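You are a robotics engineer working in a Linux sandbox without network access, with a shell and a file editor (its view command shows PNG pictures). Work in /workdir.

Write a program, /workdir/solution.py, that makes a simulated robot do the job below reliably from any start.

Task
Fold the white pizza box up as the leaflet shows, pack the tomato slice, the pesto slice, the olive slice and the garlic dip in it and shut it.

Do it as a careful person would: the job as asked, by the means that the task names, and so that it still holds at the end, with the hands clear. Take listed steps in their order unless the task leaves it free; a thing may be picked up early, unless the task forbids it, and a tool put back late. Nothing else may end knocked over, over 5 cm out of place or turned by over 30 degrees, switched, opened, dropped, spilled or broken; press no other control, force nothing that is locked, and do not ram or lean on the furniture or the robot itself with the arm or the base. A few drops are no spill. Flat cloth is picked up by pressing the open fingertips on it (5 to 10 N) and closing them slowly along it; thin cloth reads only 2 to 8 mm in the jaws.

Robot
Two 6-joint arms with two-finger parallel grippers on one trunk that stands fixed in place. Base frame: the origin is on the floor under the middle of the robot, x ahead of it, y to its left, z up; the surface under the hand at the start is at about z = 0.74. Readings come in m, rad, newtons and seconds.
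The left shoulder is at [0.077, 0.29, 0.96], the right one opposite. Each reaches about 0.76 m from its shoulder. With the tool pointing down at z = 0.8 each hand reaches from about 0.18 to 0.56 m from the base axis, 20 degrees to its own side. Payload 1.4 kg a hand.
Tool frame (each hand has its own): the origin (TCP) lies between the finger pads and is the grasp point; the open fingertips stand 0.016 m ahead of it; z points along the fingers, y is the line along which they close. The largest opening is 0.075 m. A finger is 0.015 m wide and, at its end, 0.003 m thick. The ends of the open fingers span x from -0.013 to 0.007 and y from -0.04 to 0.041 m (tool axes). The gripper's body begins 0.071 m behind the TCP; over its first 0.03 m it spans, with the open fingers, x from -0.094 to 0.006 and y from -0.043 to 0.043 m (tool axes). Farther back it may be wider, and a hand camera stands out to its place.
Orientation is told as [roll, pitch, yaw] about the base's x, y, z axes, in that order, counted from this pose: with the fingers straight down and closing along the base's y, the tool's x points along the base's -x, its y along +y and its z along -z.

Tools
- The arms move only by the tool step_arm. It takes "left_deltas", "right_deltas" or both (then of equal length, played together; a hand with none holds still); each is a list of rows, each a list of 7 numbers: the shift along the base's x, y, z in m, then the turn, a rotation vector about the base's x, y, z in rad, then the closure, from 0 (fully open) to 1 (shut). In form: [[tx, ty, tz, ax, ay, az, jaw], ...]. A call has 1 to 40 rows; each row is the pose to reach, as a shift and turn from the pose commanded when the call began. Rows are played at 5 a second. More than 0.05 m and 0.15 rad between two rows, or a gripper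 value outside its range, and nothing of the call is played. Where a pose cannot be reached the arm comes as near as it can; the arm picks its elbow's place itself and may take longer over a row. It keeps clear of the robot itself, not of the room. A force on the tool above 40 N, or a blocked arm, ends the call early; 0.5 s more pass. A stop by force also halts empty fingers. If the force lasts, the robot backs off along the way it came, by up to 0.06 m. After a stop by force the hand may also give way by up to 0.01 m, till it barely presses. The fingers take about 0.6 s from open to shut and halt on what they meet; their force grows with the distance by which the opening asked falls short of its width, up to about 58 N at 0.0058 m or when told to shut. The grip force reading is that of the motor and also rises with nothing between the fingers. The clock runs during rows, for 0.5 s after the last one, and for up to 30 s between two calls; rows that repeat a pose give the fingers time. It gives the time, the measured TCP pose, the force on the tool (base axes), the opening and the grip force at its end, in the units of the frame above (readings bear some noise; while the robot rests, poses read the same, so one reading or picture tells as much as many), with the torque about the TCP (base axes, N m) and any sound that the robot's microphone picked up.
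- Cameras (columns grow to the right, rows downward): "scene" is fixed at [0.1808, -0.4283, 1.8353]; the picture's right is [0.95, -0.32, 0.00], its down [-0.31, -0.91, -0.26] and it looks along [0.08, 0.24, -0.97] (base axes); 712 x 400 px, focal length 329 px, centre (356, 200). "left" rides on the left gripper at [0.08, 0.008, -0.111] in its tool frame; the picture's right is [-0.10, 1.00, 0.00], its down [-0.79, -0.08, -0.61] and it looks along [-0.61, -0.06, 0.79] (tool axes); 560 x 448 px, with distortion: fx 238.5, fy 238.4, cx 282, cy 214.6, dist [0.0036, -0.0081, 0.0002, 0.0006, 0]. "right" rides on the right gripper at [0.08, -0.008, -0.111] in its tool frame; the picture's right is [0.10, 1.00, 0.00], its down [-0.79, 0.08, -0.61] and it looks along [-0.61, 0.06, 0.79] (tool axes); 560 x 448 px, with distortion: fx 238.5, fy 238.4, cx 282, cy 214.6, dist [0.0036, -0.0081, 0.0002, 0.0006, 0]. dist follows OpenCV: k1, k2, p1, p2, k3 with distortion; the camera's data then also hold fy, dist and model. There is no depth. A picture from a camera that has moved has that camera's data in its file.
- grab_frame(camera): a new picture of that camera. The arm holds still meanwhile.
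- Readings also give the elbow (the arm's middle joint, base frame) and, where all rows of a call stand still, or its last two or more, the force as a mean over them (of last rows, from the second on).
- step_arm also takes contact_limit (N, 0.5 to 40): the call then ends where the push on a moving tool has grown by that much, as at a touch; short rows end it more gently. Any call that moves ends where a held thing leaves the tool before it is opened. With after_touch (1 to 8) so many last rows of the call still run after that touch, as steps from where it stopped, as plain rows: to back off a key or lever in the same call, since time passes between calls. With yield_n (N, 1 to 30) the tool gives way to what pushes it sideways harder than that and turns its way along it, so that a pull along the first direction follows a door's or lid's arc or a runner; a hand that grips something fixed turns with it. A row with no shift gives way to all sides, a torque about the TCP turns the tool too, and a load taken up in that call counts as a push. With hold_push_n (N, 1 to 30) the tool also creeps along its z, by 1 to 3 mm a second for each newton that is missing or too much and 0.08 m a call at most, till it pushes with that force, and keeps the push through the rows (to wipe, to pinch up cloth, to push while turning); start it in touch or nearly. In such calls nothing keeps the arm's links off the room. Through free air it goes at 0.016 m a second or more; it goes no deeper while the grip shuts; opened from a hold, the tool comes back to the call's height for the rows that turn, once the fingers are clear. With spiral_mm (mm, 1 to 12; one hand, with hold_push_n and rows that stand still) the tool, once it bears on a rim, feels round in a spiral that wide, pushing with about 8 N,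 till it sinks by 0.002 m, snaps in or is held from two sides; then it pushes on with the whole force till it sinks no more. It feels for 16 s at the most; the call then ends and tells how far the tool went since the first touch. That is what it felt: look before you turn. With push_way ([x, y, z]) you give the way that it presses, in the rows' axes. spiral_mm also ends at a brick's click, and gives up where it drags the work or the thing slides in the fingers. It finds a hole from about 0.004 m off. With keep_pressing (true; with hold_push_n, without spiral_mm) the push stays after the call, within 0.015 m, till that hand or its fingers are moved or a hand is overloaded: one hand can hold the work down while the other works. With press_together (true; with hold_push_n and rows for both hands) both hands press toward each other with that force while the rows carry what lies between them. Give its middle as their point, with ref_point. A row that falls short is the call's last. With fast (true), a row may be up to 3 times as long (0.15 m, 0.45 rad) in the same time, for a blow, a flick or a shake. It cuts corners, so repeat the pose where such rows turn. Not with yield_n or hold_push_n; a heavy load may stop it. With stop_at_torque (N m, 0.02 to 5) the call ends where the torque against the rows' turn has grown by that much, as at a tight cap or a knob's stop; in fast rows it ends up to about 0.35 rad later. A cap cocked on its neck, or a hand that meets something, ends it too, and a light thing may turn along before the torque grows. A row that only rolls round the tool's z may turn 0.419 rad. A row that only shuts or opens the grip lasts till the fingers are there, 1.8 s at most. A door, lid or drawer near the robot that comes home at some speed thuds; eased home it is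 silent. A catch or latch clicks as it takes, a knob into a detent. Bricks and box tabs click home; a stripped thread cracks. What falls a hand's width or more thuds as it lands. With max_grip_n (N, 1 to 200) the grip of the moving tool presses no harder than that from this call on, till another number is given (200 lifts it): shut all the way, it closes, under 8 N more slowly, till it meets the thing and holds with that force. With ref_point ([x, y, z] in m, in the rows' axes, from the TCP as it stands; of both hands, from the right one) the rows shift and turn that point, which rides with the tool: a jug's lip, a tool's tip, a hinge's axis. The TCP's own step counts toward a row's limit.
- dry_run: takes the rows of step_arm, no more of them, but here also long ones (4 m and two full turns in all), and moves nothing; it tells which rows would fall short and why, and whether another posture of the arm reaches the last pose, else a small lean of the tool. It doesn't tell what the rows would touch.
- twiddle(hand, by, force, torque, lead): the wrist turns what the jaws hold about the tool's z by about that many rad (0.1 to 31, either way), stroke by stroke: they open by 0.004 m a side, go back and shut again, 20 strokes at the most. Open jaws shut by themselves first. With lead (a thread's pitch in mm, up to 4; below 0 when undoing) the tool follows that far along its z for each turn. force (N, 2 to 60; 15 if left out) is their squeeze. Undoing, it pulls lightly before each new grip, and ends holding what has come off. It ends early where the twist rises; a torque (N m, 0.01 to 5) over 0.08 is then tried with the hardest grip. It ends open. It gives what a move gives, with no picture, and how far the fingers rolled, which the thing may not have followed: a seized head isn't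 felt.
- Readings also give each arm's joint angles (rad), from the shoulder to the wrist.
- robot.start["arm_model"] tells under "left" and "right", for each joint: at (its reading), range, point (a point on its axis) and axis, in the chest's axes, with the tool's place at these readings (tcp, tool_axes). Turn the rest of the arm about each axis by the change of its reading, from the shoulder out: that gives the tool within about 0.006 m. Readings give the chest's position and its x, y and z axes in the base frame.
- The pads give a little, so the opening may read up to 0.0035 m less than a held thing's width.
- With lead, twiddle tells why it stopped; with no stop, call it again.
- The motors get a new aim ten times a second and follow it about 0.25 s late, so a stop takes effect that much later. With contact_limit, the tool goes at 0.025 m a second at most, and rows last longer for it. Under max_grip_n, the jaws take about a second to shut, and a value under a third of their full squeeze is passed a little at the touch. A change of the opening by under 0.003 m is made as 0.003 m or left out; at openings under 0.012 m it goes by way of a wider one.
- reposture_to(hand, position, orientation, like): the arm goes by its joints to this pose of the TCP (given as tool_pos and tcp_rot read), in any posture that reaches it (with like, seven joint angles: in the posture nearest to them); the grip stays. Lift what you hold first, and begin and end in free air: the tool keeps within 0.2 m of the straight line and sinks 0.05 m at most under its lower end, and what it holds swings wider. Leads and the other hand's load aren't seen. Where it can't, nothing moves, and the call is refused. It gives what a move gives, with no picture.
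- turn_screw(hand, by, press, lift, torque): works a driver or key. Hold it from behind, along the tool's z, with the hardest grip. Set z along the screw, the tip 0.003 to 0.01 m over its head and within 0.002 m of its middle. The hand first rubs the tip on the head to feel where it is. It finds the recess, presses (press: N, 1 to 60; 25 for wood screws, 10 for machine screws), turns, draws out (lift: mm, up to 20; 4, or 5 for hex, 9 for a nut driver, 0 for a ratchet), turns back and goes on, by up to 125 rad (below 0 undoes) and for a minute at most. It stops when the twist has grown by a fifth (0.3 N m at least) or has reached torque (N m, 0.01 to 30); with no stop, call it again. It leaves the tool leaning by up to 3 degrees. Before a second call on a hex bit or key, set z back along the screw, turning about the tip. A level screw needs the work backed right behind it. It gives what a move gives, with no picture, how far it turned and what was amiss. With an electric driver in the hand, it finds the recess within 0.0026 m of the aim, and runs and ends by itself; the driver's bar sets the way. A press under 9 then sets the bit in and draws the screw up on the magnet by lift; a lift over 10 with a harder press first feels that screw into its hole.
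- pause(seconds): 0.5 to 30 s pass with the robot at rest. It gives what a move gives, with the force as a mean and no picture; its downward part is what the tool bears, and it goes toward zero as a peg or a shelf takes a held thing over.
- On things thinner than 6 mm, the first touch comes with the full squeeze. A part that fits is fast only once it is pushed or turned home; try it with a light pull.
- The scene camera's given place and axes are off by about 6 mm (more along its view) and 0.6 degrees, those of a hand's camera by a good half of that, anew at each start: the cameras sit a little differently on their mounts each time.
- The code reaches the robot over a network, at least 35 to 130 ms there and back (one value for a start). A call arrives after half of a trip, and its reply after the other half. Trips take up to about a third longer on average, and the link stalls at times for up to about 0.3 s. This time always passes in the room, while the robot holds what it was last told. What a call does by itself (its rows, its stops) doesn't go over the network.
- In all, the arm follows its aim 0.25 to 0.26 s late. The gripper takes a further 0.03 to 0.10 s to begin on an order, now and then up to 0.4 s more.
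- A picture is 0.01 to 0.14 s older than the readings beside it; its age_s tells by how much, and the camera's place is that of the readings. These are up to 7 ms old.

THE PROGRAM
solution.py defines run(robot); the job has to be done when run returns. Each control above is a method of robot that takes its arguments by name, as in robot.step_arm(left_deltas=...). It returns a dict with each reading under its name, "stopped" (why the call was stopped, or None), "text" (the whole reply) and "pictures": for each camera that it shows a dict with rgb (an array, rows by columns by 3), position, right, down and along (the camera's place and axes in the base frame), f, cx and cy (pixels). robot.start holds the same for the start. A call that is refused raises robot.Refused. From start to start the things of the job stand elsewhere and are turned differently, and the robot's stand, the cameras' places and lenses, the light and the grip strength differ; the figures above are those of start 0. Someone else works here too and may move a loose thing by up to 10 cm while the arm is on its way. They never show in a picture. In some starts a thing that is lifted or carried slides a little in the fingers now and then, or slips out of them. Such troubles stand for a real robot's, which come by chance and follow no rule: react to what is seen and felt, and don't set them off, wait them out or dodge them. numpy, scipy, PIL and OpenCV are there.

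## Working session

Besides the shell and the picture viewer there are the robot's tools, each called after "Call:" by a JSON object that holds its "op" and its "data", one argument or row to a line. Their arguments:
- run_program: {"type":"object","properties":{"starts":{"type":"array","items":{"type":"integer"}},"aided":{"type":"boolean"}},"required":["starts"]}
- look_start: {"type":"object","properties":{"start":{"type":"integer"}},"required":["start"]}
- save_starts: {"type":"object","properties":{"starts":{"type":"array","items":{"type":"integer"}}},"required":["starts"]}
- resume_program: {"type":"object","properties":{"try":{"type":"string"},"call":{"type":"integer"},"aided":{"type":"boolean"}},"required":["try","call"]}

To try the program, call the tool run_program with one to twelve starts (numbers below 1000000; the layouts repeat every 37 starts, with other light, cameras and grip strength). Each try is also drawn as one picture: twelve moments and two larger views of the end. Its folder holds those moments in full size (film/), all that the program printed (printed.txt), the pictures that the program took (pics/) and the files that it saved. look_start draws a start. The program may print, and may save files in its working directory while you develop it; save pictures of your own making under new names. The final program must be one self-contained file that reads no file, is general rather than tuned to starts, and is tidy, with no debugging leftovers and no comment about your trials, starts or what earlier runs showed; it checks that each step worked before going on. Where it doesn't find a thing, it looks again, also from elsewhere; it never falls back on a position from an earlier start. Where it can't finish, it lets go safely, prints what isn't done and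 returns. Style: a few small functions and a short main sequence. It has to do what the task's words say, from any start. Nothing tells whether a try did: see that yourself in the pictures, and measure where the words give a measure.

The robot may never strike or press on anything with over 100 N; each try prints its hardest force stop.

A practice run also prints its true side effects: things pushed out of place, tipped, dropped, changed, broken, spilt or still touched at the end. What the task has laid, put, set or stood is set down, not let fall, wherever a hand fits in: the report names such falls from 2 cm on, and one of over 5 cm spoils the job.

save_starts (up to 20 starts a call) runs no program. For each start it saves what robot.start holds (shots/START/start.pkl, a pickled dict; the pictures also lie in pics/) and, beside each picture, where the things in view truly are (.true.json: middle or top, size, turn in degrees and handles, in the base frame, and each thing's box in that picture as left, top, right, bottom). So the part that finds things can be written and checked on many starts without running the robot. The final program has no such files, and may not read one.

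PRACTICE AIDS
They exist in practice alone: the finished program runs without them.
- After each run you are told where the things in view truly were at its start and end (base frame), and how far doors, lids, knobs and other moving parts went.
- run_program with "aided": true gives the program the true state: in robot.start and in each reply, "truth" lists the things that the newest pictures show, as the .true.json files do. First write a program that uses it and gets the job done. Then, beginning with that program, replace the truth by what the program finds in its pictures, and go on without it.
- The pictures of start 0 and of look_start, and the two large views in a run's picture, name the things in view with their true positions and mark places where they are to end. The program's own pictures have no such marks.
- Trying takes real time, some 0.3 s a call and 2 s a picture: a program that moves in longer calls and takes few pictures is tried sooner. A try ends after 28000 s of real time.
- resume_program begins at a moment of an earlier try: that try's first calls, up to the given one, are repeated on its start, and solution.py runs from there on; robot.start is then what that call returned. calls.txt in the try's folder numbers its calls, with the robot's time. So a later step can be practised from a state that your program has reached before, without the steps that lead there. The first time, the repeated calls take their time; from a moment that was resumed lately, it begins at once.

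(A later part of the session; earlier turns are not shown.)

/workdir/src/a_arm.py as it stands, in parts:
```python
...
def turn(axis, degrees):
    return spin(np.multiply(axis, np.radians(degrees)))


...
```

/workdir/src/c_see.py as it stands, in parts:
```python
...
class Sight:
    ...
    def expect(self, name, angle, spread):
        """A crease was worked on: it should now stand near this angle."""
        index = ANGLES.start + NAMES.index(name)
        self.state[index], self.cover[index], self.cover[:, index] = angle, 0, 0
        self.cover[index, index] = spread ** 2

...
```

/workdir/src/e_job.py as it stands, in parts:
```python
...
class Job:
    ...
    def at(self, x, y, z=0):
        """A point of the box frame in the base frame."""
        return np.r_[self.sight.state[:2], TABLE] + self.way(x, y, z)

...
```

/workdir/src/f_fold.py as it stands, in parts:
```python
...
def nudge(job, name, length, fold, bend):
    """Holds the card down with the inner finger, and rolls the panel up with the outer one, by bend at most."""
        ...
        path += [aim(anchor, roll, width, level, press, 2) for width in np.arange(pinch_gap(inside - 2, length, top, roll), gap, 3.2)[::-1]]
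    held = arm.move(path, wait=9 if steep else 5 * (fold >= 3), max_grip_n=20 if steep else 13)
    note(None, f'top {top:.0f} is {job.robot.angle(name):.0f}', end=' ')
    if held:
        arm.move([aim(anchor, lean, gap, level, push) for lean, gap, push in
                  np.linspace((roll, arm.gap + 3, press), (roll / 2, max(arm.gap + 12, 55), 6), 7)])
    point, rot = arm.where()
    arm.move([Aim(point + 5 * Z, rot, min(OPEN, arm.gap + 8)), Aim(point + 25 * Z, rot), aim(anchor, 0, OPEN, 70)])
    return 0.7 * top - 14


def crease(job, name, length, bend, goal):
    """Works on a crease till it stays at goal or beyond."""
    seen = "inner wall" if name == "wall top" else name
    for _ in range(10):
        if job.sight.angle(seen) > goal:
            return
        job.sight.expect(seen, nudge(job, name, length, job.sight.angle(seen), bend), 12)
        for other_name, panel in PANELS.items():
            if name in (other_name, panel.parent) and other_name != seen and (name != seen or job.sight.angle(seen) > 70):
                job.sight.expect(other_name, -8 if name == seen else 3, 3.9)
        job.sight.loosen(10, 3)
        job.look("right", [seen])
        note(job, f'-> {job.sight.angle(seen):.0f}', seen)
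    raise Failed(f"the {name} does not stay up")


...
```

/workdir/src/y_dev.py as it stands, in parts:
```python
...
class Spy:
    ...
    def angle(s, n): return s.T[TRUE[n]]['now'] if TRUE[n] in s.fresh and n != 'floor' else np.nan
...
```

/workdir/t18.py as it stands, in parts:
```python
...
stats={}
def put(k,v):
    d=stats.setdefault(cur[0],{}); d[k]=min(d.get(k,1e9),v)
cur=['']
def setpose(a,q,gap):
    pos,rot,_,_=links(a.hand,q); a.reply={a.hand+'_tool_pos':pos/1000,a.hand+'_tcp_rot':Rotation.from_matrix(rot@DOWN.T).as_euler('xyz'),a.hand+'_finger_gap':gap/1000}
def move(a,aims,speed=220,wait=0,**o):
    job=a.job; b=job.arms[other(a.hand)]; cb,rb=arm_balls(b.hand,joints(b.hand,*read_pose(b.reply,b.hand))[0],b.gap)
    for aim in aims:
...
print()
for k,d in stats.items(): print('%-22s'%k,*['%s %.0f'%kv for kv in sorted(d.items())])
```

```bash
cd /workdir; python3 - <<'E'
p='/workdir/src/f_fold.py'; s=open(p).read()
s=s.replace('''        if job.sight.angle(seen) > goal:
            return
        job.sight.expect(seen, nudge(job, name, length, job.sight.angle(seen), bend), 12)
''','''        fold = job.sight.angle(seen)
        if fold > goal:
            return
        bend = min(bend + 5 * (fold > 0.55 * bend), 158)
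        job.sight.expect(seen, nudge(job, name, length, fold, bend), 12)
''')
s=s.replace("    return 0.7 * top - 14\n","    return min(0.72 * top - 12, 86)\n")
open(p,'w').write(s)
E
for st in '(378,-95,6)' '(385,-95,2)' '(395,-90,3)'; do echo $st; python3 t18.py '(0,4,14,19,5,6)' 1 $st | tail -n +3 > /tmp/o_$st.txt & done; wait; paste /tmp/o_*.txt | awk -F'\t' '{printf "%-76s|%-52s|%s\n",$1,substr($2,23),substr($3,23)}'
```

```text
(378,-95,6)
(385,-95,2)
(395,-90,3)
5 fold_front_earnear 13s; 6 shut_lid 30s; 14 shut_lid 35s; 19 shut_lid 30s; | apart 208 ml 8 pathl 13 plate 1                    |)
clear                  apart 206 ml 8 pathl 12 plate 13                     | apart 184 ml 10 mr 13 pathl 32 pathr 16 plate 12   |^
bring                  apart 191 ml 10 mr 13 pathl 30 pathr 16 plate 12     | apart 195 mr 12 pathr 12 plate 23                  |e 1521, in run
creasefar side         apart 176 mr 13 pathr 14 plate 20                    | apart 230 mr 13 pathr 15 plate -24                 |e 840, in withdraw
creasenear sid         apart 220 mr 13 pathr 14 plate -24                   | apart 84 mr 14 pathr 19 plate 36                   |y", line 22, in move
creasewall top         apart 79 mr 12 pathr 17 plate 49                     | apart 45 ml 10 mr 40 pathl 27 pathr 17 plate 10    |ailed']('reach %s %s %.2f'%(a.hand,aim.point,m))
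fold_front_earfar      apart 36 ml 10 mr 13 pathl 29 pathr 15 plate 15      | apart 15 ml 1 mr 25 pathl 30 pathr 28 plate 1      |^^^^^^^^^^^^^^^^^^^^^^^^^^^^^^^^^^^^^^^^^^^^^^^^
fold_front_earnear     apart 14 ml -1 mr 10 pathl 31 pathr 15 plate 9       | apart 58 ml -0 mr 10 pathl 2 pathr 26 plate 9      |8.  -1. 767.] -0.01
roll_front             apart 49 ml 10 mr 27 pathl 28 pathr 28 plate 12      | apart 46 ml 10 mr 10 pathl 30 pathr 28 plate 17    |
fold_back_ears         apart 38 ml 10 mr 10 pathl 30 pathr 28 plate 15      | apart 380 mr 12 pathr 15 plate 31                  |ut_lid 27s; 14 shut_lid 30s; 19 shut_lid 28s; 
creaseflap             apart 363 mr 24 pathr 27 plate 32                    | apart 366 mr 14 pathr 12 plate 44                  | apart 208 ml 8 pathl 13 plate 1
creasefar wing         apart 336 mr 13 pathr 12 plate 37                    | apart 374 mr 12 pathr 13 plate -23                 | apart 184 ml 10 mr 13 pathl 32 pathr 16 plate 12
creasenear win         apart 343 mr 12 pathr 14 plate -10                   | apart 54 ml 10 mr 10 pathl 30 pathr 13 plate 17    | apart 195 mr 12 pathr 12 plate 23
raise_lid              apart 53 ml 10 mr 10 pathl 30 pathr 20 plate 10      | apart 124 ml 26 mr 10 pathl 28 pathr 18 plate 6    | apart 230 mr 13 pathr 15 plate -24
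packgarlic d           apart 118 ml 31 mr 10 pathl 32 pathr 30 plate 5      | apart 170 ml 14 pathl 28 plate 10                  | apart 83 mr 16 pathr 21 plate 38
packtomato s           apart 169 ml 32 pathl 30 plate 7                     | apart 156 ml 19 pathl 31 plate 4                   | apart 45 ml 10 mr 31 pathl 27 pathr 20 plate 10
packpesto sl           apart 149 ml 19 pathl 30 plate 4                     | apart 228 ml 53 pathl 30 plate 11                  | apart 15 ml 9 mr 25 pathl 30 pathr 26 plate 4
packolive sl           apart 224 ml 50 pathl 29 plate 9                     | apart 31 ml 10 mr 7 pathl 30 pathr 8 plate 15      | apart 59 ml -1 mr 23 pathl 22 pathr 23 plate 9
shut_lid               apart 23 ml 10 mr 2 pathl 30 pathr 7 plate 13        |                                                    | apart 46 ml 10 mr 10 pathl 30 pathr 23 plate 17
                                                                            |                                                    | apart 360 mr 22 pathr 24 plate 45
                                                                            |                                                    | apart 340 mr 16 pathr 16 plate 41
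                                                                            |                                                    | apart 346 mr 12 pathr 14 plate -9
                                                                            |                                                    | apart 54 ml 10 mr 10 pathl 30 pathr 15 plate 13
                                                                            |                                                    | apart 129 ml 23 mr 10 pathl 25 pathr 34 plate 6
                                                                            |                                                    | apart 175 ml 11 pathl 25 plate 10
                                                                            |                                                    | apart 159 ml 19 pathl 31 plate 4
                                                                            |                                                    | apart 231 ml 53 pathl 30 plate 11
                                                                            |                                                    | apart 31 ml 10 mr 4 pathl 30 pathr 5 plate 16
```

```bash
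cd /workdir; python3 - <<'E'
s=open('t18.py').read()
s=s.replace("    d=stats.setdefault(cur[0],{}); d[k]=min(d.get(k,1e9),v)\n","""    d=stats.setdefault(cur[0],{})
    if v<d.get(k,1e9):
        d[k]=v; f=sys._getframe(1); L=f.f_locals; a=L['a']; job=a.job
        why[cur[0],k]='%s<%s:%d box %s tip %s q %s'%(f.f_back.f_code.co_name,f.f_back.f_back.f_code.co_name,f.f_back.f_lineno,job.place,turn(Z,-job.yaw)@(L['aim'].point-job.at(0,0)),np.degrees(L['q']))
why={}
""")
s=s.replace("for k,d in stats.items(): print('%-22s'%k,*['%s %.0f'%kv for kv in sorted(d.items())])","""for k,d in stats.items():
    for n,v in d.items():
        if v<dict(apart=34,plate=0).get(n,7): print(k,n,'%.0f'%v,why[k,n])""")
open('t18.py','w').write(s)
E
python3 t18.py '(0,4,14,19,5,6)' 1 '(385,-95,2)'
```

```text
0 shut_lid 26s; 4 shut_lid 23s; Not finished: reach left [445.  -2. 803.] -0.00
5 roll_front 11s; 6 shut_lid 22s; 14 shut_lid 24s; 19 shut_lid 23s; 
creasenear sid plate -24 travel<<lambda>:808 box [ 385. -254.  -25.] tip [-112.    0.   35.] q [ 29.  19. 131.  32.   1. -35.]
fold_front_earnear apart 15 fold_ear<fold_front_ear:1091 box [ 390. -102.    4.] tip [-56.  64.  35.] q [-48.  34. 109.  14. -17.  34.]
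fold_front_earnear ml 1 travel<<lambda>:808 box [377. -95.   5.] tip [-120.  129.   81.] q [-50.   8. 134.  14. -17.  30.]
roll_front ml -0 press_tabs<roll_front:1176 box [389. -95.  -0.] tip [55. 92. 63.] q [-39.  72.  46.  88. -17. -38.]
roll_front pathl 2 travel<rest:808 box [389. -95.  -0.] tip [-102.  424.  200.] q [  5.   2. 110.  73.  -0.   2.]
creasenear win plate -23 travel<snap:808 box [378. -96.   3.] tip [ -91. -207.  136.] q [ -8.  -2. 128.  56.  -6.  84.]
shut_lid apart 31 travel<rest:808 box [384. -92.   2.] tip [-81. 425. 200.] q [  6.   2. 109.  71.   2.   6.]
shut_lid mr 7 travel<shut_lid:808 box [ 381. -102.    5.] tip [   0. -354.  150.] q [-35.  47.  62.  84.  36. -45.]
```

```bash
cd /workdir; ls; wc -l src/*; cat mk.sh; cat src/a_arm.py src/b_box.py
```

```text
__pycache__
base.py
cal1.py
cal2.py
cal3.py
cal4.py
dev.py
e1.py
e2.py
e3.py
e4.py
e5.py
e6.py
e7.py
e8.py
e9.py
flat.py
geo0.py
kin.py
lay.py
mk.sh
mont.py
mount.py
ov.py
p.sh
pics
prim.py
rect.py
runs
shots
solution.py
src
src_old1
src_old2
st1.py
start0
t1.py
t10.py
t11.py
t12.py
t13.py
t14.py
t15.py
t16.py
t17.py
t18.py
t2.py
t3.py
t4.py
t5.py
t6.py
t7.py
t8.py
t9.py
v
x0.py
x1.py
x2.py
  224 src/a_arm.py
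   97 src/b_box.py
  260 src/c_see.py
  109 src/d_find.py
  190 src/e_job.py
  159 src/f_fold.py
  210 src/g_two.py
  217 src/h_food.py
   55 src/m_main.py
   55 src/y_dev.py
 1576 total
#!/bin/bash
cat /workdir/src/[a-w]_*.py /workdir/src/y_dev.py /workdir/$1 > /workdir/solution.py && python3 -m py_compile /workdir/solution.py
"""Folds the pizza box, packs the three slices and the dip, and shuts the lid.

Lengths are in mm, angles in degrees unless named otherwise, forces in N.
The box frame has its origin under the middle of the floor panel, Y toward the
front wall and X to the side that is farther from the robot.
"""
from collections import namedtuple

import cv2
import numpy as np
from scipy.ndimage import map_coordinates
from scipy.spatial.distance import cdist
from scipy.spatial.transform import Rotation

X, Y, Z = np.eye(3)
TABLE = 740.0
HANDS = ("left", "right")
DOWN = np.diag([-1.0, 1.0, -1.0])


class Failed(Exception):
    """A step cannot be finished."""


def spin(vector):
    """Rotation matrix of a rotation vector in rad."""
    return cv2.Rodrigues(np.asarray(vector, float))[0]


def turn(axis, degrees):
    return spin(np.multiply(axis, np.radians(degrees)))


def between(start, end):
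    """Rotation vector in rad that takes one orientation to another."""
    return Rotation.from_matrix(end @ start.T).as_rotvec()


def sin(degrees):
    return np.sin(np.radians(degrees))


def cos(degrees):
    return np.cos(np.radians(degrees))


def unit(vector):
    return vector / (np.linalg.norm(vector, axis=-1, keepdims=True) + 1e-12)


# ---------------------------------------------------------------- the arms

SHOULDER = {"left": np.array([60.0, 300, 960]), "right": np.array([60.0, -300, 960])}
UPPER, FORE, WRIST, ELBOW_BEND = 264.0, 252.2, 74.0, 0.2403
WRIST_TO_TCP = np.array([44.0, 0, 166.3])
JOINT_LIMIT = np.array([2.5, 2.059, 3.054, 1.536, 1.536, 2.059])
STIFFNESS = np.array([360, 360, 360, 14, 14, 10]) * 1e3      # of the joints, N mm per rad
FLEX = np.array([0, 0.5, 1.2, 9, 9, 0]) * 1e-6               # bending the motors do not read, rad per N mm
TIP, OPEN = 15.5, 75.0
PLATE_FRONT, PLATE_BOTTOM = 180, 815                         # the room that the robot keeps round its own plate

# A place for the hand: tool point `at` is at `point` and pushes on what it touches with `push`.
Aim = namedtuple("Aim", "point rot gap at push", defaults=(OPEN, (0, 0, TIP), (0, 0, 0)))


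def joints(hand, pos, rot):
    """Joint angles in rad for a TCP pose, and how far (rad) they keep from their limits."""
    wrist = pos - rot @ WRIST_TO_TCP - SHOULDER[hand]
    azimuth = np.arctan2(wrist[1], wrist[0])
    local = spin(-azimuth * Z) @ rot
    pitch = np.arctan2(local[0, 2], local[2, 2]) % (2 * np.pi)
    side = np.arcsin(np.clip(local[1, 2], -1, 1))
    rest = (spin(pitch * Y) @ spin(-side * X)).T @ local
    out = np.hypot(*wrist[:2]) - 20 - WRIST * np.sin(pitch)
    up = wrist[2] - WRIST * np.cos(pitch)
    span = np.hypot(out, up)
    elbow = np.arccos(np.clip((span ** 2 - UPPER ** 2 - FORE ** 2) / (2 * UPPER * FORE), -1, 1))
    lift = np.arctan2(out, up) - np.arctan2(FORE * np.sin(elbow), UPPER + FORE * np.cos(elbow))
    q = np.array([azimuth, lift, elbow + ELBOW_BEND, pitch - lift - elbow - ELBOW_BEND, side,
                  np.arctan2(rest[1, 0], rest[0, 0])])
    return q, min((UPPER + FORE - span) / 100, *(JOINT_LIMIT - abs(q)))


def links(hand, q):
    """TCP pose, and a point on each joint's axis and its direction."""
    base = spin(q[0] * Z)
    shoulder = SHOULDER[hand] + base @ (20 * X)
    elbow = shoulder + base @ spin(q[1] * Y) @ (UPPER * Z)
    knuckle = elbow + base @ spin((q[1] + q[2] - ELBOW_BEND) * Y) @ (FORE * Z)
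    pitched = base @ spin(q[1:4].sum() * Y)
    wrist = knuckle + pitched @ (WRIST * Z)
    rot = pitched @ spin(-q[4] * X) @ spin(q[5] * Z)
    points = np.array([SHOULDER[hand], shoulder, elbow, knuckle, wrist, wrist])
    axes = np.array([Z, base @ Y, base @ Y, base @ Y, -pitched @ X, rot @ Z])
    return wrist + rot @ WRIST_TO_TCP, rot, points, axes


def torques(hand, q, point=(0, 0, 0), force=(0, 0, 0)):
    """Joint torques in N mm from the arm's weight, and from a force on the tool."""
    _, rot, points, axes = links(hand, q)

    def moments(place, load):
        return np.sum(np.cross(place - points, load) * axes, axis=1)

    masses = ((2, 1.5, points[1:3].mean(0)), (3, 1.5, points[2:4].mean(0)), (4, 0.4, points[4]),
              (5, 0.8, points[4] + rot @ (10, 0, 80)))
    weight = sum(moments(place, -9.8 * mass * Z) * (np.arange(6) < upto) for upto, mass, place in masses)
    return weight, moments(point, force)


def true_pose(hand, q, fault):
    """Where the TCP is when the motors read q; fault holds joint offsets, base tilt and a shift."""
    pos, rot, _, _ = links(hand, q + fault[:6] + FLEX * torques(hand, q)[0])
    tilt = spin(fault[6:9])
    return SHOULDER[hand] + tilt @ (pos - SHOULDER[hand]) + fault[9:12], tilt @ rot


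def hand_points(gap):
    """Points on the gripper and its camera, in the tool frame."""
    points = [(x, y, z) for x in np.linspace(-94, 6, 5) for y in (-45, 0, 45) for z in (-71, -101)]
    points += [(x, y, z) for x in (-73, -44, -15, 30) for y in (-25, 25) for z in (-130, -180)]
    points += [(x, y, z) for x in (65, 100) for y in (-22, 22) for z in (-105, -135)]
    for z, back, thick in ((0, -20, 7), (-22, -40, 13), (-39, -60, 19), (-54, -94, 24)):
        points += [(x, s * (gap / 2 + thick), z) for x in (back, back / 2, 6) for s in (1, -1)]
    return np.array(points, float)


def hand_at(aim):
    return aim.point + (hand_points(aim.gap) - aim.at) @ aim.rot.T


def arm_balls(hand, q, gap):
    """Centres and radii of balls that fill the arm and mark the hand."""
    pos, rot, points, _ = links(hand, q)
    spine = np.vstack([points[1:5], pos + rot @ (-44, 0, -110)])
    centres = np.vstack([np.linspace(a, b, count) for a, b, count in zip(spine, spine[1:], (8, 8, 3, 3))])
    fingers = pos + np.vstack([hand_points(gap), (0, 0, TIP)]) @ rot.T
    return np.vstack([centres, fingers]), np.r_[np.full(len(centres), 40), np.full(len(fingers), 5)]


def read_pose(reply, hand):
    return (np.multiply(reply[hand + "_tool_pos"], 1000),
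            Rotation.from_euler("xyz", reply[hand + "_tcp_rot"]).as_matrix() @ DOWN)


class Arm:
    """Moves one hand to true places, allowing for its faults and for the give of its joints."""

    def __init__(self, robot, hand, fault):
        self.robot, self.hand, self.fault = robot, hand, fault
        self.reply = robot.start
        self.ordered = read_pose(robot.start, hand)
        self.ordered_gap, self.clicks = OPEN, 0
        self.trim = np.zeros(3)      # what a close look showed the tool to be off by, here

    @property
    def gap(self):
        return self.reply[self.hand + "_finger_gap"] * 1000

    @property
    def force(self):
        return np.array(self.reply[self.hand + "_force"])

    def where(self, at=(0, 0, TIP)):
        """True place of a tool point, and the tool's orientation."""
        pos, rot = true_pose(self.hand, joints(self.hand, *read_pose(self.reply, self.hand))[0], self.fault)
        return pos + self.trim + rot @ at, rot

    def order_for(self, aim):
        """Joint angles to order for an aim, their margin to the arm's limits, and the angles that will be read."""
        tilt = spin(-self.fault[6:9])
        pos = aim.point - aim.rot @ aim.at - self.fault[9:12] - self.trim
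        q, margin = joints(self.hand, SHOULDER[self.hand] + tilt @ (pos - SHOULDER[self.hand]), tilt @ aim.rot)
        weight, load = torques(self.hand, q, aim.point, aim.push)
        read = q - self.fault[:6] - FLEX * (weight - load)
        order = read + load / STIFFNESS
        return order, min(margin, *(JOINT_LIMIT - abs(order)), order[2] - ELBOW_BEND - 0.1), read

    def miss(self, aim):
        """How far the tool point lies from its aim."""
        (pos, rot), (due, due_rot, _, _) = read_pose(self.reply, self.hand), links(self.hand, self.order_for(aim)[2])
        return pos - due + (rot - due_rot) @ aim.at

    def margin(self, aims):
        """How well the aims keep from the joints' limits (rad) and from the robot's plate (100 mm)."""
        points = np.vstack([hand_at(aim) for aim in aims])
        return min(np.maximum(points[:, 0] - PLATE_FRONT, PLATE_BOTTOM - points[:, 2]).min() / 100,
                   *(self.order_for(aim)[1] for aim in aims))

    def poses_to(self, start, q, speed):
        """Poses from start to the joint angles q: straight, or by the joints where the turn is large."""
        end, q0 = links(self.hand, q)[:2], joints(self.hand, *start)[0]
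        shift, swing = end[0] - start[0], between(start[1], end[1])
        if abs(q - q0)[[0, 4, 5]].max() > 0.6:
            count = int(max(abs(q - q0).sum() / 0.145, np.linalg.norm(shift) / 30)) + 1
            return [links(self.hand, q0 + (q - q0) * (i + 1) / count)[:2] for i in range(count)]
        count = int(max(np.linalg.norm(shift) * 5 / speed, np.linalg.norm(swing) / min(0.14, speed / 700))) + 1
        return [(start[0] + shift * (i + 1) / count, spin(swing * (i + 1) / count) @ start[1]) for i in range(count)]

    def move(self, aims, speed=220, wait=0.0, **options):
        """Goes through the aims at speed mm/s and rests wait seconds; False if it was stopped."""
        steps = [(self.ordered, self.ordered_gap)]
        for aim in aims:
            q, margin, _ = self.order_for(aim)
            if margin < 0:
                raise Failed(f"the {self.hand} arm does not reach {np.round(aim.point)}")
            poses = self.poses_to(steps[-1][0], q, speed)
            steps += zip(poses, np.linspace(steps[-1][1], aim.gap, len(poses) + 1)[1:])
        steps = steps[1:] + steps[-1:] * round(wait * 5)
        return all(self.play(steps[i:i + 40], options) for i in range(0, len(steps), 40))

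    def play(self, steps, options):
        start = self.ordered
        rows = [np.r_[(pos - start[0]) / 1000, between(start[1], rot), np.clip(1 - gap / OPEN, 0, 1)].tolist()
                for (pos, rot), gap in steps]
        self.reply = self.robot.step_arm(**{self.hand + "_deltas": rows}, **options)
        self.ordered, self.ordered_gap = steps[-1]
        self.clicks += str(self.reply.get("heard")).count("click")
        short = "out of reach" in self.reply["text"]
        if short or self.reply["stopped"]:
            self.ordered = read_pose(self.reply, self.hand)
        if short:
            raise Failed(f"the {self.hand} arm falls short of its aim")
        return not self.reply["stopped"]


# ---------------------------------------------------------------- the blank

CARD = 3.0
# A panel hangs on its parent by a crease through `hinge`; flat, it extends from there along `out`.
Panel = namedtuple("Panel", "parent hinge out corners")


def whole(half):
    return half + [(-x, y) for x, y in half[::-1]]


def blank():
    panels = {
        "floor": Panel(None, (0, 0), (0, 1), whole([(91.5, 96.5), (91.5, -96.5)])),
        "front wall": Panel("floor", (0, 96.5), (0, 1), whole([(93, 149.5), (93, 96.5)])),
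        "wall top": Panel("front wall", (0, 149.5), (0, 1), whole([(88.5, 156.5), (88.5, 149.5)])),
        "inner wall": Panel("wall top", (0, 156.5), (0, 1), whole([(85, 207), (88, 156.5)])),
        "back wall": Panel("floor", (0, -96.5), (0, -1), whole([(91.5, -96.5), (91.5, -149.5)])),
        "lid": Panel("back wall", (0, -149.5), (0, -1), whole([(87, -149.5), (87, -333)])),
        "flap": Panel("lid", (0, -333), (0, -1), whole([(82, -333), (70, -378)])),
    }
    ear = [(94.5, 93), (94.5, 152), (131, 152), (143, 134), (143, 93)]
    wing = [(87, -155), (95, -157), (104, -163), (113, -173), (122, -185), (132, -204), (132, -309), (87, -326)]
    for name, s in (("far", 1), ("near", -1)):
        side = name + " side"
        panels[side] = Panel("floor", (91.5 * s, 0), (s, 0), [(x * s, y) for x, y in
                                                              ((91.5, 93), (145, 93), (145, -93), (91.5, -93))])
        panels[name + " wing"] = Panel("lid", (87 * s, -250), (s, 0), [(x * s, y) for x, y in wing])
        for end, e in (("front", 1), ("back", -1)):
            panels[f"{name} {end} ear"] = Panel(side, (118 * s, 93 * e), (0, e), [(x * s, y * e) for x, y in ear])
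    return {name: p._replace(corners=np.float32(p.corners)) for name, p in panels.items()}


PANELS = blank()
NAMES = list(PANELS)


def panel_edges():
    """Points round each panel: its number, the panel creased to it there (or -1), flat place and outward direction."""
    found = []
    slots = [np.float32([(s - 18.3, 87.3), (s + 18.3, 87.3), (s + 18.3, 91.7), (s - 18.3, 91.7)]) for s in (-50.4, 50.4)]
    shapes = [(i, p.corners, 1) for i, p in enumerate(PANELS.values())] + [(0, slot, -1) for slot in slots]
    for number, corners, sense in shapes:
        for a, b in zip(corners, np.roll(corners, -1, 0)):
            out = unit(b - a)[::-1] * (1, -1) * sense * np.sign(cv2.contourArea(corners, True))
            count = max(1, int(np.linalg.norm(b - a) / 6))
            for point in a + np.outer((np.arange(count) + 0.5) / count, b - a):
                partner = max(i if i != number and cv2.pointPolygonTest(p.corners, tuple(point + 0.5 * out), False) >= 0
                              else -1 for i, p in enumerate(PANELS.values()))
                beyond = 1.0 if partner >= 0 else 2.5 * (point[1] > 206.9 and 34 < abs(point[0]) < 66)
                found.append((number, partner, *(point + beyond * out), 0, *out, 0))
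    found = np.array(found)
    return found[:, 0].astype(int), found[:, 1].astype(int), found[:, 2:5], found[:, 5:]


EDGE_PANEL, EDGE_PARTNER, EDGE_POINT, EDGE_OUT = panel_edges()


def lineage(name):
    return [] if name is None else [name] + lineage(PANELS[name].parent)


CARRIES = np.array([[other in lineage(name) for other in NAMES] for name in NAMES])


def panel_frames(place, angles):
    """Origin and axes of each panel's flat coordinates, for the box at (x, y, yaw) with these crease angles."""
    frames = {None: (np.array([place[0], place[1], TABLE + CARD / 2]), turn(Z, place[2]))}
    for (name, panel), angle in zip(PANELS.items(), angles):
        origin, axes = frames[panel.parent]
        hinge, fold = np.r_[panel.hinge, 0], turn(np.cross([*panel.out, 0], Z), angle)
        frames[name] = origin + axes @ (hinge - fold @ hinge), axes @ fold
    return np.array([frames[n][0] for n in NAMES]), np.array([frames[n][1] for n in NAMES])


def hidden(points, eye, origins, axes):
    """Which points lie behind a panel, seen from the eye."""
    covered = np.zeros(len(points), bool)
    for panel, origin, frame in zip(PANELS.values(), origins, axes):
        far, near = (points - origin) @ frame, (eye - origin) @ frame
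        cross = far + (near - far) * (far[:, 2] / (far[:, 2] - near[2] + 1e-9))[:, None]
        sides = np.roll(panel.corners, -1, 0) - panel.corners
        arms = cross[:, None, :2] - panel.corners
        wind = sides[:, 0] * arms[..., 1] - sides[:, 1] * arms[..., 0]
        covered |= (far[:, 2] * near[2] < 0) & ((wind > 0).all(1) | (wind < 0).all(1))
    return covered


def distance_to(points, panel, origin, frame):
    """Distances of points from a panel's middle plane, within its outline."""
    local = (points - origin) @ frame
    outward = unit(np.roll(panel.corners, -1, 0) - panel.corners)[:, ::-1] * (1, -1)
    outward = outward * np.sign(cv2.contourArea(panel.corners, True))
    beyond = np.sum((local[:, None, :2] - panel.corners) * outward, -1).max(1)
    return np.hypot(np.maximum(beyond, 0), local[:, 2])
```

```bash
cd /workdir; cat src/c_see.py src/d_find.py
```

```text
# ---------------------------------------------------------------- seeing

PLACE, ANGLES, SLACK = slice(0, 3), slice(3, 18), slice(18, 24)
MOUNT = {"scene": slice(24, 30), "left": slice(30, 36), "right": slice(36, 42)}
FAULT = {"left": slice(42, 54), "right": slice(54, 66)}
REACHES = (30, 20, 12, 8, 5, 3)                              # pixels within which an edge is sought, round by round
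FINGER = np.array([(-51.7, 39.5, -39.6), (-9.8, 37.7, 9.6), (3.5, 38.9, 16.3), (3.5, 41.9, 16.8), (3.5, 46.4, -10.4),
                   (3.5, 64.5, -52.8)])                     # outline of an open finger, tool frame


def told_pose(picture):
    axes = np.array([picture["right"], picture["down"], picture["along"]]).T
    return np.multiply(picture["position"], 1000), Rotation.from_matrix(axes).as_matrix()


def project(picture, eye, axes, points):
    local = (points - eye) @ axes
    flat = local[..., :2] / np.maximum(local[..., 2:], 1)
    k1, k2 = picture.get("dist", (0, 0))[:2]
    r2 = np.minimum((flat ** 2).sum(-1, keepdims=True), 3)
    return flat * (1 + k1 * r2 + k2 * r2 ** 2) * picture["f"] + (picture["cx"] - 0.5, picture["cy"] - 0.5)


def peak(before, top, after):
    """Offset of a parabola's vertex from the middle of three samples."""
    return np.clip(0.5 * (before - after) / (before - 2 * top + after - 1e-6), -1, 1)


def slopes(function, state, indices):
    base, steps = function(state), np.eye(len(state))[indices] * 1e-4
    table = np.zeros((len(base), len(state)))
    table[:, indices] = np.transpose([function(state + step) - base for step in steps]) / 1e-4
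    return table


def find_edges(image, pixels, normals, reach):
    """How far along each normal white card gives way to something brown or dark, and whether it does."""
    steps = np.arange(-reach - 3.5, reach + 3.6, 0.5)
    line = pixels[:, None] + normals[:, None] * steps[:, None]
    red, blue = (map_coordinates(image[..., c], [line[..., 1], line[..., 0]], order=1, mode="nearest") for c in (0, 2))
    warm = (red - blue) / (red + 20)
    fall = blue[:, 4:-8] - blue[:, 8:-4]
    ends = (np.maximum(warm[:, 12:], warm[:, 9:-3]) - warm[:, :-12] > 0.11) | (blue[:, 9:-3] < 0.72 * blue[:, :-12])
    ends &= warm[:, 1:-11] < 0.3
    strength = np.minimum(fall / (blue[:, 2:-10] + 30), 0.3) * ends * (1 - 0.4 * abs(steps[6:-6]) / reach)
    rows, best = np.arange(len(line)), strength.argmax(1)
    found = strength[rows, best] > 0.08
    for _ in range(4):
        best = np.clip(best, 1, fall.shape[1] - 2)
        around = [fall[rows, best + k] for k in (-1, 0, 1)]
        offset = steps[6 + best] + 0.5 * peak(*around)
        best = best + np.argmax(around, 0) - 1
    return offset, found


class Sight:
    """Keeps track of the box's place and creases, and of the faults of arms and cameras (a Kalman filter)."""

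    def __init__(self, robot):
        self.robot = robot
        self.state, spread = np.zeros(66), np.zeros(66)
        spread[PLACE], spread[ANGLES], spread[MOUNT["scene"]] = (40, 40, 5), 0.2, [8] * 3 + [0.012] * 3
        self.mount, self.lens = {}, {}
        self.load = None             # points on the food that the left hand holds
        for hand in HANDS:
            spread[MOUNT[hand]] = [3.5] * 3 + [0.006] * 3
            spread[FAULT[hand]] = [0.015] * 3 + [0.03] * 3 + [0.01] * 3 + [1.5] * 3
            self.state[FAULT[hand]][7] = -0.02
        self.cover = np.diag(spread ** 2)

    def angle(self, name):
        return self.state[ANGLES][NAMES.index(name)]

    def expect(self, name, angle, spread):
        """A crease was worked on: it should now stand near this angle."""
        index = ANGLES.start + NAMES.index(name)
        self.state[index], self.cover[index], self.cover[:, index] = angle, 0, 0
        self.cover[index, index] = spread ** 2

    def loosen(self, shift, twist):
        self.cover[PLACE, PLACE] += np.diag([shift, shift, twist]) ** 2

    def camera(self, name, picture, state):
        """True place and axes of the camera that took a picture."""
        eye, axes = told_pose(picture)
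        error, slack = state[MOUNT[name]], state[SLACK]
        if name == "scene":
            return eye + error[:3], spin(error[3:]) @ axes
        offset, facing = self.mount[name]
        rot = axes @ facing.T
        pos, rot = true_pose(name, joints(name, eye - rot @ offset, rot)[0], state[FAULT[name]])
        return pos + rot @ (offset + error[:3]) + slack[:3], spin(slack[3:]) @ rot @ spin(error[3:]) @ facing

    def correct(self, state, table, misses, weights):
        """The state and covariance that agree best with the belief and with these measurements."""
        gain = np.linalg.solve(np.eye(66) + self.cover @ (table.T * weights) @ table, self.cover)
        return self.state + gain @ (table.T * weights) @ (misses + table @ (state - self.state)), (gain + gain.T) / 2

    def learn_mount(self, hand, picture):
        """Finds how the hand's camera sits, from where the open fingertips show."""
        offset, facing = self.mount[hand]
        light = picture["rgb"].max(2).astype(np.float32)

        def outlines(state):
            error = state[MOUNT[hand]]
            return np.array([project(picture, offset + error[:3], spin(error[3:]) @ facing, FINGER * (1, s, 1))
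                             for s in (1, -1)])

        misses = []
        for outline in outlines(self.state):
            x, y = np.round(outline[2]).astype(int) - (16, 8)
            shape = cv2.fillPoly(np.ones((256, 256), np.float32), [np.int32((outline - (x, y) + 0.5) * 8)], 0)
            window = light[y - 25:y + 57, x - 25:x + 57]
            match = cv2.matchTemplate(np.minimum(window, 0.5 * (np.median(window) + window.min())),
                                      cv2.resize(shape, (32, 32), interpolation=cv2.INTER_AREA), cv2.TM_CCOEFF_NORMED)
            v, u = np.add(np.unravel_index(match[1:-1, 1:-1].argmax(), (49, 49)), 1)
            if match[v, u] < 0.8:
                return
            misses += [u - 25 + peak(*match[v, u - 1:u + 2]), v - 25 + peak(*match[v - 1:v + 2, u])]
        table = slopes(lambda state: outlines(state)[:, 2].ravel(), self.state, np.r_[MOUNT[hand]])
        self.state[:], self.cover = self.correct(self.state, table, np.array(misses), np.full(4, 1.0))

    def clear_view(self, name, picture):
        """Mask of the picture without its border and without the open gripper."""
        clear = np.zeros(picture["rgb"].shape[:2], np.uint8)
        clear[4:-4, 4:-4] = 1
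        if name in HANDS:
            offset, facing = self.mount[name]
            finger = np.vstack([FINGER, (-94, 45, -54), (5, 45, -71), (5, 64, -63)])
            body = np.array([(x, y, z) for x in (-94, 8) for y in (-47, 47) for z in (-69, -120)])
            for part in (finger, finger * (1, -1, 1), body):
                pixels = project(picture, offset + self.state[MOUNT[name]][:3], facing, part)
                hull = cv2.convexHull(np.int32(np.clip(pixels, -2000, 2000)))
                cv2.polylines(cv2.fillConvexPoly(clear, hull, 0), [hull], True, 0, 9)
        return clear

    def prepare(self, name, picture):
        return dict(picture, clear=self.clear_view(name, picture),
                    smooth=cv2.GaussianBlur(picture["rgb"].astype(np.float32), (0, 0), 0.7))

    def edges(self, shot, eye, axes, state):
        """The card's edges that should show: their numbers, places, pixels, and outward normals in the picture."""
        origins, frames = panel_frames(state[PLACE], state[ANGLES])
        frame = frames[EDGE_PANEL]
        points = origins[EDGE_PANEL] + np.einsum("nij,nj->ni", frame, EDGE_POINT)
        out, face, sight = np.einsum("nij,nj->ni", frame, EDGE_OUT), frame[:, :, 2], unit(eye - points)
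        facing, partner = np.sum(sight * face, 1), np.sum(sight * frames[EDGE_PARTNER, :, 2], 1)
        points = points + face * np.sign(facing)[:, None] * CARD / 2
        pixels = project(shot, eye, axes, points)
        normals = unit(project(shot, eye, axes, points + np.cross(face, out)) - pixels)[:, ::-1] * (1, -1)
        normals *= np.sign(np.sum(normals * (project(shot, eye, axes, points + out) - pixels), 1))[:, None]
        shown = ((map_coordinates(shot["clear"], pixels.T[::-1], order=0) > 0) & ((points - eye) @ axes[:, 2] > 40)
                 & (abs(facing) > 0.15) & ((EDGE_PARTNER < 0) | (facing * partner < 0)))
        shown[shown] = ~hidden((points - 2 * out)[shown], eye, origins, frames)
        return np.flatnonzero(shown), points[shown], pixels[shown], normals[shown], origins, frames

    def settle(self, name, shot, state, reaches, ignored=()):
        """Draws the model's edges onto those in the picture."""
        def pose(guess):
            place, axes = self.camera(name, shot, guess)
            return np.r_[place, between(first, axes)]

        first = self.camera(name, shot, state)[1]
        camera_slopes = slopes(pose, state, np.r_[SLACK, MOUNT[name], FAULT.get(name, slice(0, 0))])
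        for reach in reaches:
            eye, axes = self.camera(name, shot, state)
            numbers, points, pixels, normals, origins, frames = self.edges(shot, eye, axes, state)
            misses, found = find_edges(shot["smooth"], pixels, normals, reach)
            carried = CARRIES[EDGE_PANEL[numbers]]
            found &= ~carried[:, list(ignored)].any(1)
            pull = np.stack([np.sum((project(shot, eye, axes, points + 0.1 * e) - pixels) * normals, 1) * 10
                             for e in (X, Y, Z)], 1)
            table = -np.c_[pull, np.cross(points - eye, pull)] @ camera_slopes
            table[:, PLACE] = np.c_[pull[:, :2], np.radians(np.cross(points - origins[0], pull)[:, 2])]
            for i, panel in list(enumerate(PANELS.values()))[1:]:
                moment = np.cross(points - origins[i] - frames[i] @ [*panel.hinge, 0], pull)
                table[:, ANGLES.start + i] = np.radians(moment @ frames[i] @ np.cross([*panel.out, 0], Z)) * carried[:, i]
            start = state
            for scale in np.maximum(reach / np.array([2, 3, 5, 7]), 0.6):
                left = misses - table @ (state - start)
                state, cover = self.correct(state, table, left, found / (1 + (left / scale) ** 2) ** 1.5 / (2.5 * scale) ** 2)
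        return state, cover, found & (abs(left) < 1.2)

    def agreement(self, name, shot, state):
        """How many of the model's edge points the picture bears out."""
        _, _, pixels, normals, _, _ = self.edges(shot, *self.camera(name, shot, state), state)
        misses, found = find_edges(shot["smooth"], pixels, normals, 4)
        return np.sum(found * np.exp(-misses ** 2 / 8) - 0.2)

    def refine(self, name, shots, slack):
        """Updates the belief from pictures of one camera; tells of each edge point in view whether it was met."""
        unsure = np.flatnonzero(np.diag(self.cover)[ANGLES] > 4 ** 2)
        self.new_slack(slack)
        states = np.array([self.settle(name, shot, self.state, REACHES, unsure)[0] for shot in shots])
        for index in np.tile(ANGLES.start + unsure, 1 + (len(unsure) > 1)):
            spread = self.cover[index, index] ** 0.5

            def merit(off):
                states[:, index] = self.state[index] + off
                return sum(self.agreement(name, *pair) for pair in zip(shots, states)) - (off / spread) ** 2
            merit(max(np.arange(-3.5 * spread, 3.5 * spread, 2.5), key=merit))
        met = []
        for shot, state in zip(shots, states):
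            self.new_slack(slack)
            self.state[:], self.cover, found = self.settle(name, shot, state, (5, 3, 2))
            met += list(found)
        return np.array(met + [False])

    def seek(self, name, shots, slack):
        """Tries places all round the box's old one, and takes that which the pictures bear out best."""
        old, unsure = self.state[:2].copy(), np.flatnonzero(np.diag(self.cover)[ANGLES] > 4 ** 2)
        self.loosen(15, 4)
        self.new_slack(slack)

        def settled(shift):
            self.state[:2] = old + shift
            state = self.settle(name, shots[0], self.state, REACHES, unsure)[0]
            return sum(self.agreement(name, shot, state) for shot in shots), *state[PLACE]
        self.state[PLACE] = max(settled(shift) for shift in np.mgrid[-100:101:25, -100:101:25].reshape(2, -1).T
                                if np.hypot(*shift) < 115)[1:]

    def fit(self, name, pictures, slack=1.2):
        """Updates the belief, also where the box has been moved; False if the pictures do not show it."""
        shots = [self.prepare(name, picture) for picture in pictures]
        if self.load is not None:
            hull = cv2.convexHull(np.int32(project(shots[0], *self.camera(name, shots[0], self.state), self.load)))
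            cv2.polylines(cv2.fillConvexPoly(shots[0]["clear"], hull, 0), [hull], True, 0, 60)
        before = self.state.copy(), self.cover.copy()
        met = self.refine(name, shots, slack)
        if met.mean() < 0.38:
            unmoved = (self.state.copy(), self.cover) if met.mean() > 0.25 else before
            self.state[:], self.cover = before[0], before[1].copy()
            self.seek(name, shots, slack)
            moved = self.refine(name, shots, slack)
            note(None, f'   seek {name} {met.sum()}/{len(met)} -> {moved.sum()}/{len(moved)} {self.state[PLACE] - before[0][PLACE]}')
            if moved.mean() > 0.38 and moved.sum() > max(1.4 * met.sum(), 45):
                return True
            self.state[:], self.cover = unmoved
        self.met = met  # dev
        return met.mean() > 0.25

    def new_slack(self, slack):
        self.state[SLACK], self.cover[SLACK], self.cover[:, SLACK] = 0, 0, 0
        self.cover[SLACK, SLACK] = np.diag([slack] * 3 + [0.005] * 3) ** 2

    def telling(self, lens, eye, axes, names):
        """For each named crease and some wrong angles of it: how many edge points a picture would show elsewhere."""
        numbers, points, pixels, normals, origins, frames = self.edges(lens, eye, axes, self.state)
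        rays = points + 3 * np.einsum("nij,nj->ni", frames[EDGE_PANEL[numbers]], EDGE_OUT[numbers]) - eye
        worth = 1 - 0.7 * hidden(eye + rays * (TABLE - eye[2]) / rays[:, 2:], eye, origins, frames)
        counts = []
        for name in names:
            origin, frame = origins[NAMES.index(name)], frames[NAMES.index(name)]
            pivot, axis = origin + frame @ [*PANELS[name].hinge, 0], frame @ np.cross([*PANELS[name].out, 0], Z)
            for off in (-25, -7, 7, 25):
                moved = project(lens, eye, axes, pivot + (points - pivot) @ turn(axis, -off)) - pixels
                counts.append(np.minimum(np.sum(moved * normals, 1) ** 2 / 25, 1) @ (worth * CARRIES[EDGE_PANEL[numbers], NAMES.index(name)]))
        return np.array(counts + [worth @ (abs(normals[:, k]) > 0.7) / 3 for k in (0, 1)])


def top_view(shot, eye, axes, corner, size, cell, height=TABLE):
    """A picture laid onto a level plane (rows along x, columns along y), and where it has something to show."""
    grid = np.stack([*np.mgrid[:size[0], :size[1]] * cell + np.reshape(corner, (2, 1, 1)), np.full(size, height)], -1)
    pixels = project(shot, eye, axes, grid).astype(np.float32)
    shown = (cv2.remap(shot["clear"], pixels, None, cv2.INTER_NEAREST) > 0) & ((grid - eye) @ axes[:, 2] > 40)
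    return cv2.remap(shot["smooth"], pixels, None, cv2.INTER_LINEAR), shown


def stencil(shapes, yaw, half, cell):
    """Flat shapes turned by yaw, drawn about the middle of a square top view."""
    mask = np.zeros((2 * half + 1, 2 * half + 1), np.uint8)
    for corners in shapes:
        cells = (corners @ turn(Z, yaw)[:2, :2].T / cell + half)[:, ::-1]
        cv2.fillPoly(mask, [np.int32(np.round(cells * 16))], 1, shift=4)
    return mask.astype(np.float32)


def find_blank(shot, eye, axes):
    """How well the flat blank is matched in a picture (up to 2), and its place."""
    corner, cell = np.array([0, -900]), 6
    view, inside = top_view(shot, eye, axes, corner, (160, 260), cell)
    warm = (view[..., 0] - view[..., 2]) / (view[..., 0] + 20)
    card = inside & (warm < 0.22) & (view[..., 2] > 0.55 * np.percentile(view[..., 2][inside], 97))
    look = np.float32(card) - (inside & (warm > 0.28))
    best = (-1, None)
    for yaw in range(-60, 61, 3):
        shape = cv2.dilate(stencil([p.corners for p in PANELS.values()], yaw, 72, cell), None)
        rim = cv2.dilate(shape, None, iterations=4) - shape
        shape = cv2.erode(shape, None)
        score = cv2.filter2D(look, -1, shape / shape.sum() - rim / rim.sum(), borderType=cv2.BORDER_CONSTANT)
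        spot = np.unravel_index(score.argmax(), score.shape)
        best = max(best, (score[spot], (*(corner + np.multiply(spot, cell)), yaw)), key=lambda found: found[0])
    return best


DIP = "garlic dip"
SLICES = {"tomato slice": (17, 60), "pesto slice": (-95, -38), "olive slice": (-36, -10)}     # hues, from the wood's
FOODS = [*SLICES, DIP]
HEIGHT = dict(zip(FOODS, (18, 18, 18, 22)))


def outline(name, grown=0):
    """Corners of a piece of food; a slice lies along its own y axis."""
    if name == DIP:
        return (25.5 + grown) * np.c_[cos(np.arange(0, 360, 15)), sin(np.arange(0, 360, 15))]
    return np.array(whole([(25 + grown, 57.5 + grown), (25 + grown, -57.5 - grown)]))


def colours(rgb):
    """Hue (0 is yellow, 90 red) and saturation."""
    red, green, blue = np.moveaxis(np.log(rgb + 4), -1, 0)
    return np.degrees(np.arctan2(red - green, green - blue)), np.hypot(red - green, green - blue)


def ramp(values, middle, width):
    return np.clip((values - middle) / width + 0.5, 0, 1)


def best_match(look, template, cell, yaws):
    """Score, place in the top view and yaw at which template(yaw) fits best."""
    found = []
    for yaw in yaws:
        score = cv2.filter2D(look.astype(np.float32), -1, template(yaw), borderType=cv2.BORDER_CONSTANT)
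        i, j = np.add(np.unravel_index(score[1:-1, 1:-1].argmax(), np.subtract(score.shape, 2)), 1)
        found.append((score[i, j], (i + peak(*score[i - 1:i + 2, j])) * cell, (j + peak(*score[i, j - 1:j + 2])) * cell, yaw))
    return max(found)


def band(inside, outside, yaw, cell):
    """Weights that average over the band between two outlines."""
    weights = cv2.GaussianBlur(np.subtract(*(stencil([shape], yaw, int(100 / cell), cell) for shape in (outside, inside))),
                               (0, 0), 1.5 / cell)
    return weights / weights.sum()


def find_food(name, shot, eye, axes, middle, reach, level=0):
    """How well (up to about 1) a piece of food is matched within reach of middle, and its place (x, y, yaw)."""
    cell, corner = 1.5 if reach < 150 else 3, np.subtract(middle[:2], reach + 70)
    view, shown = top_view(shot, eye, axes, corner, (int(2 * (reach + 70) / cell),) * 2, cell, TABLE + level + HEIGHT[name])
    hue, rich = colours(view)

    def ring(inner, outer, yaw=0):
        return band(outline(name, inner), outline(name, outer), yaw, cell)

    if name == DIP:
        light = view.sum(2)
        white = (1 - ramp(rich, 0.2, 0.1)) * ramp(light, 0.4 * np.percentile(shot["smooth"].sum(2), 97), 30) * shown
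        dark = np.clip(1 - light / (cv2.morphologyEx(light, cv2.MORPH_CLOSE, np.ones((5, 5))) + 10), 0, 0.25) * 4
        look = (cv2.filter2D(np.float32(white), -1, ring(-25, -1) - ring(3, 12))
                + cv2.filter2D(np.float32(dark * white), -1, 1.5 * (ring(-5, -3) - ring(-9, 3))))
        score, x, y, yaw = best_match(look, lambda yaw: np.ones((1, 1)), cell, [0])
        return score, np.r_[corner + (x, y), yaw]
    hues, richness = colours(shot["smooth"][::4, ::4])
    hue -= np.median(np.r_[hues[(richness > 0.3) & (abs(hues - 35) < 11)], 35])
    look = ramp(hue, SLICES[name][0], 8) * (1 - ramp(hue, SLICES[name][1], 8)) * ramp(rich, 0.25, 0.12) * shown
    rim = -1 if name == "olive slice" else -2.5
    _, x, y, yaw = best_match(look, lambda yaw: ring(rim - 12, rim, yaw) - ring(rim + 1, rim + 9, yaw), cell, range(0, 180, 6))
    below = (eye[:2] - corner - (x, y)) @ turn(Z, yaw)[:2, :2]
    sink = HEIGHT[name] / (eye[2] - TABLE - level) * (name == "olive slice")      # its sides may look like its top

    def shape(grown):
        top = outline(name, grown)
        return cv2.convexHull(np.float32([*top, *(top + (below - top) * sink)]))[:, 0]

    score, x, y, yaw = best_match(look, lambda yaw: ring(rim - 12, rim, yaw) - band(shape(rim + 1), shape(rim + 9), yaw, cell),
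                                  cell, yaw + np.arange(-5, 6))
    return score, np.r_[corner + (x, y), yaw]
```

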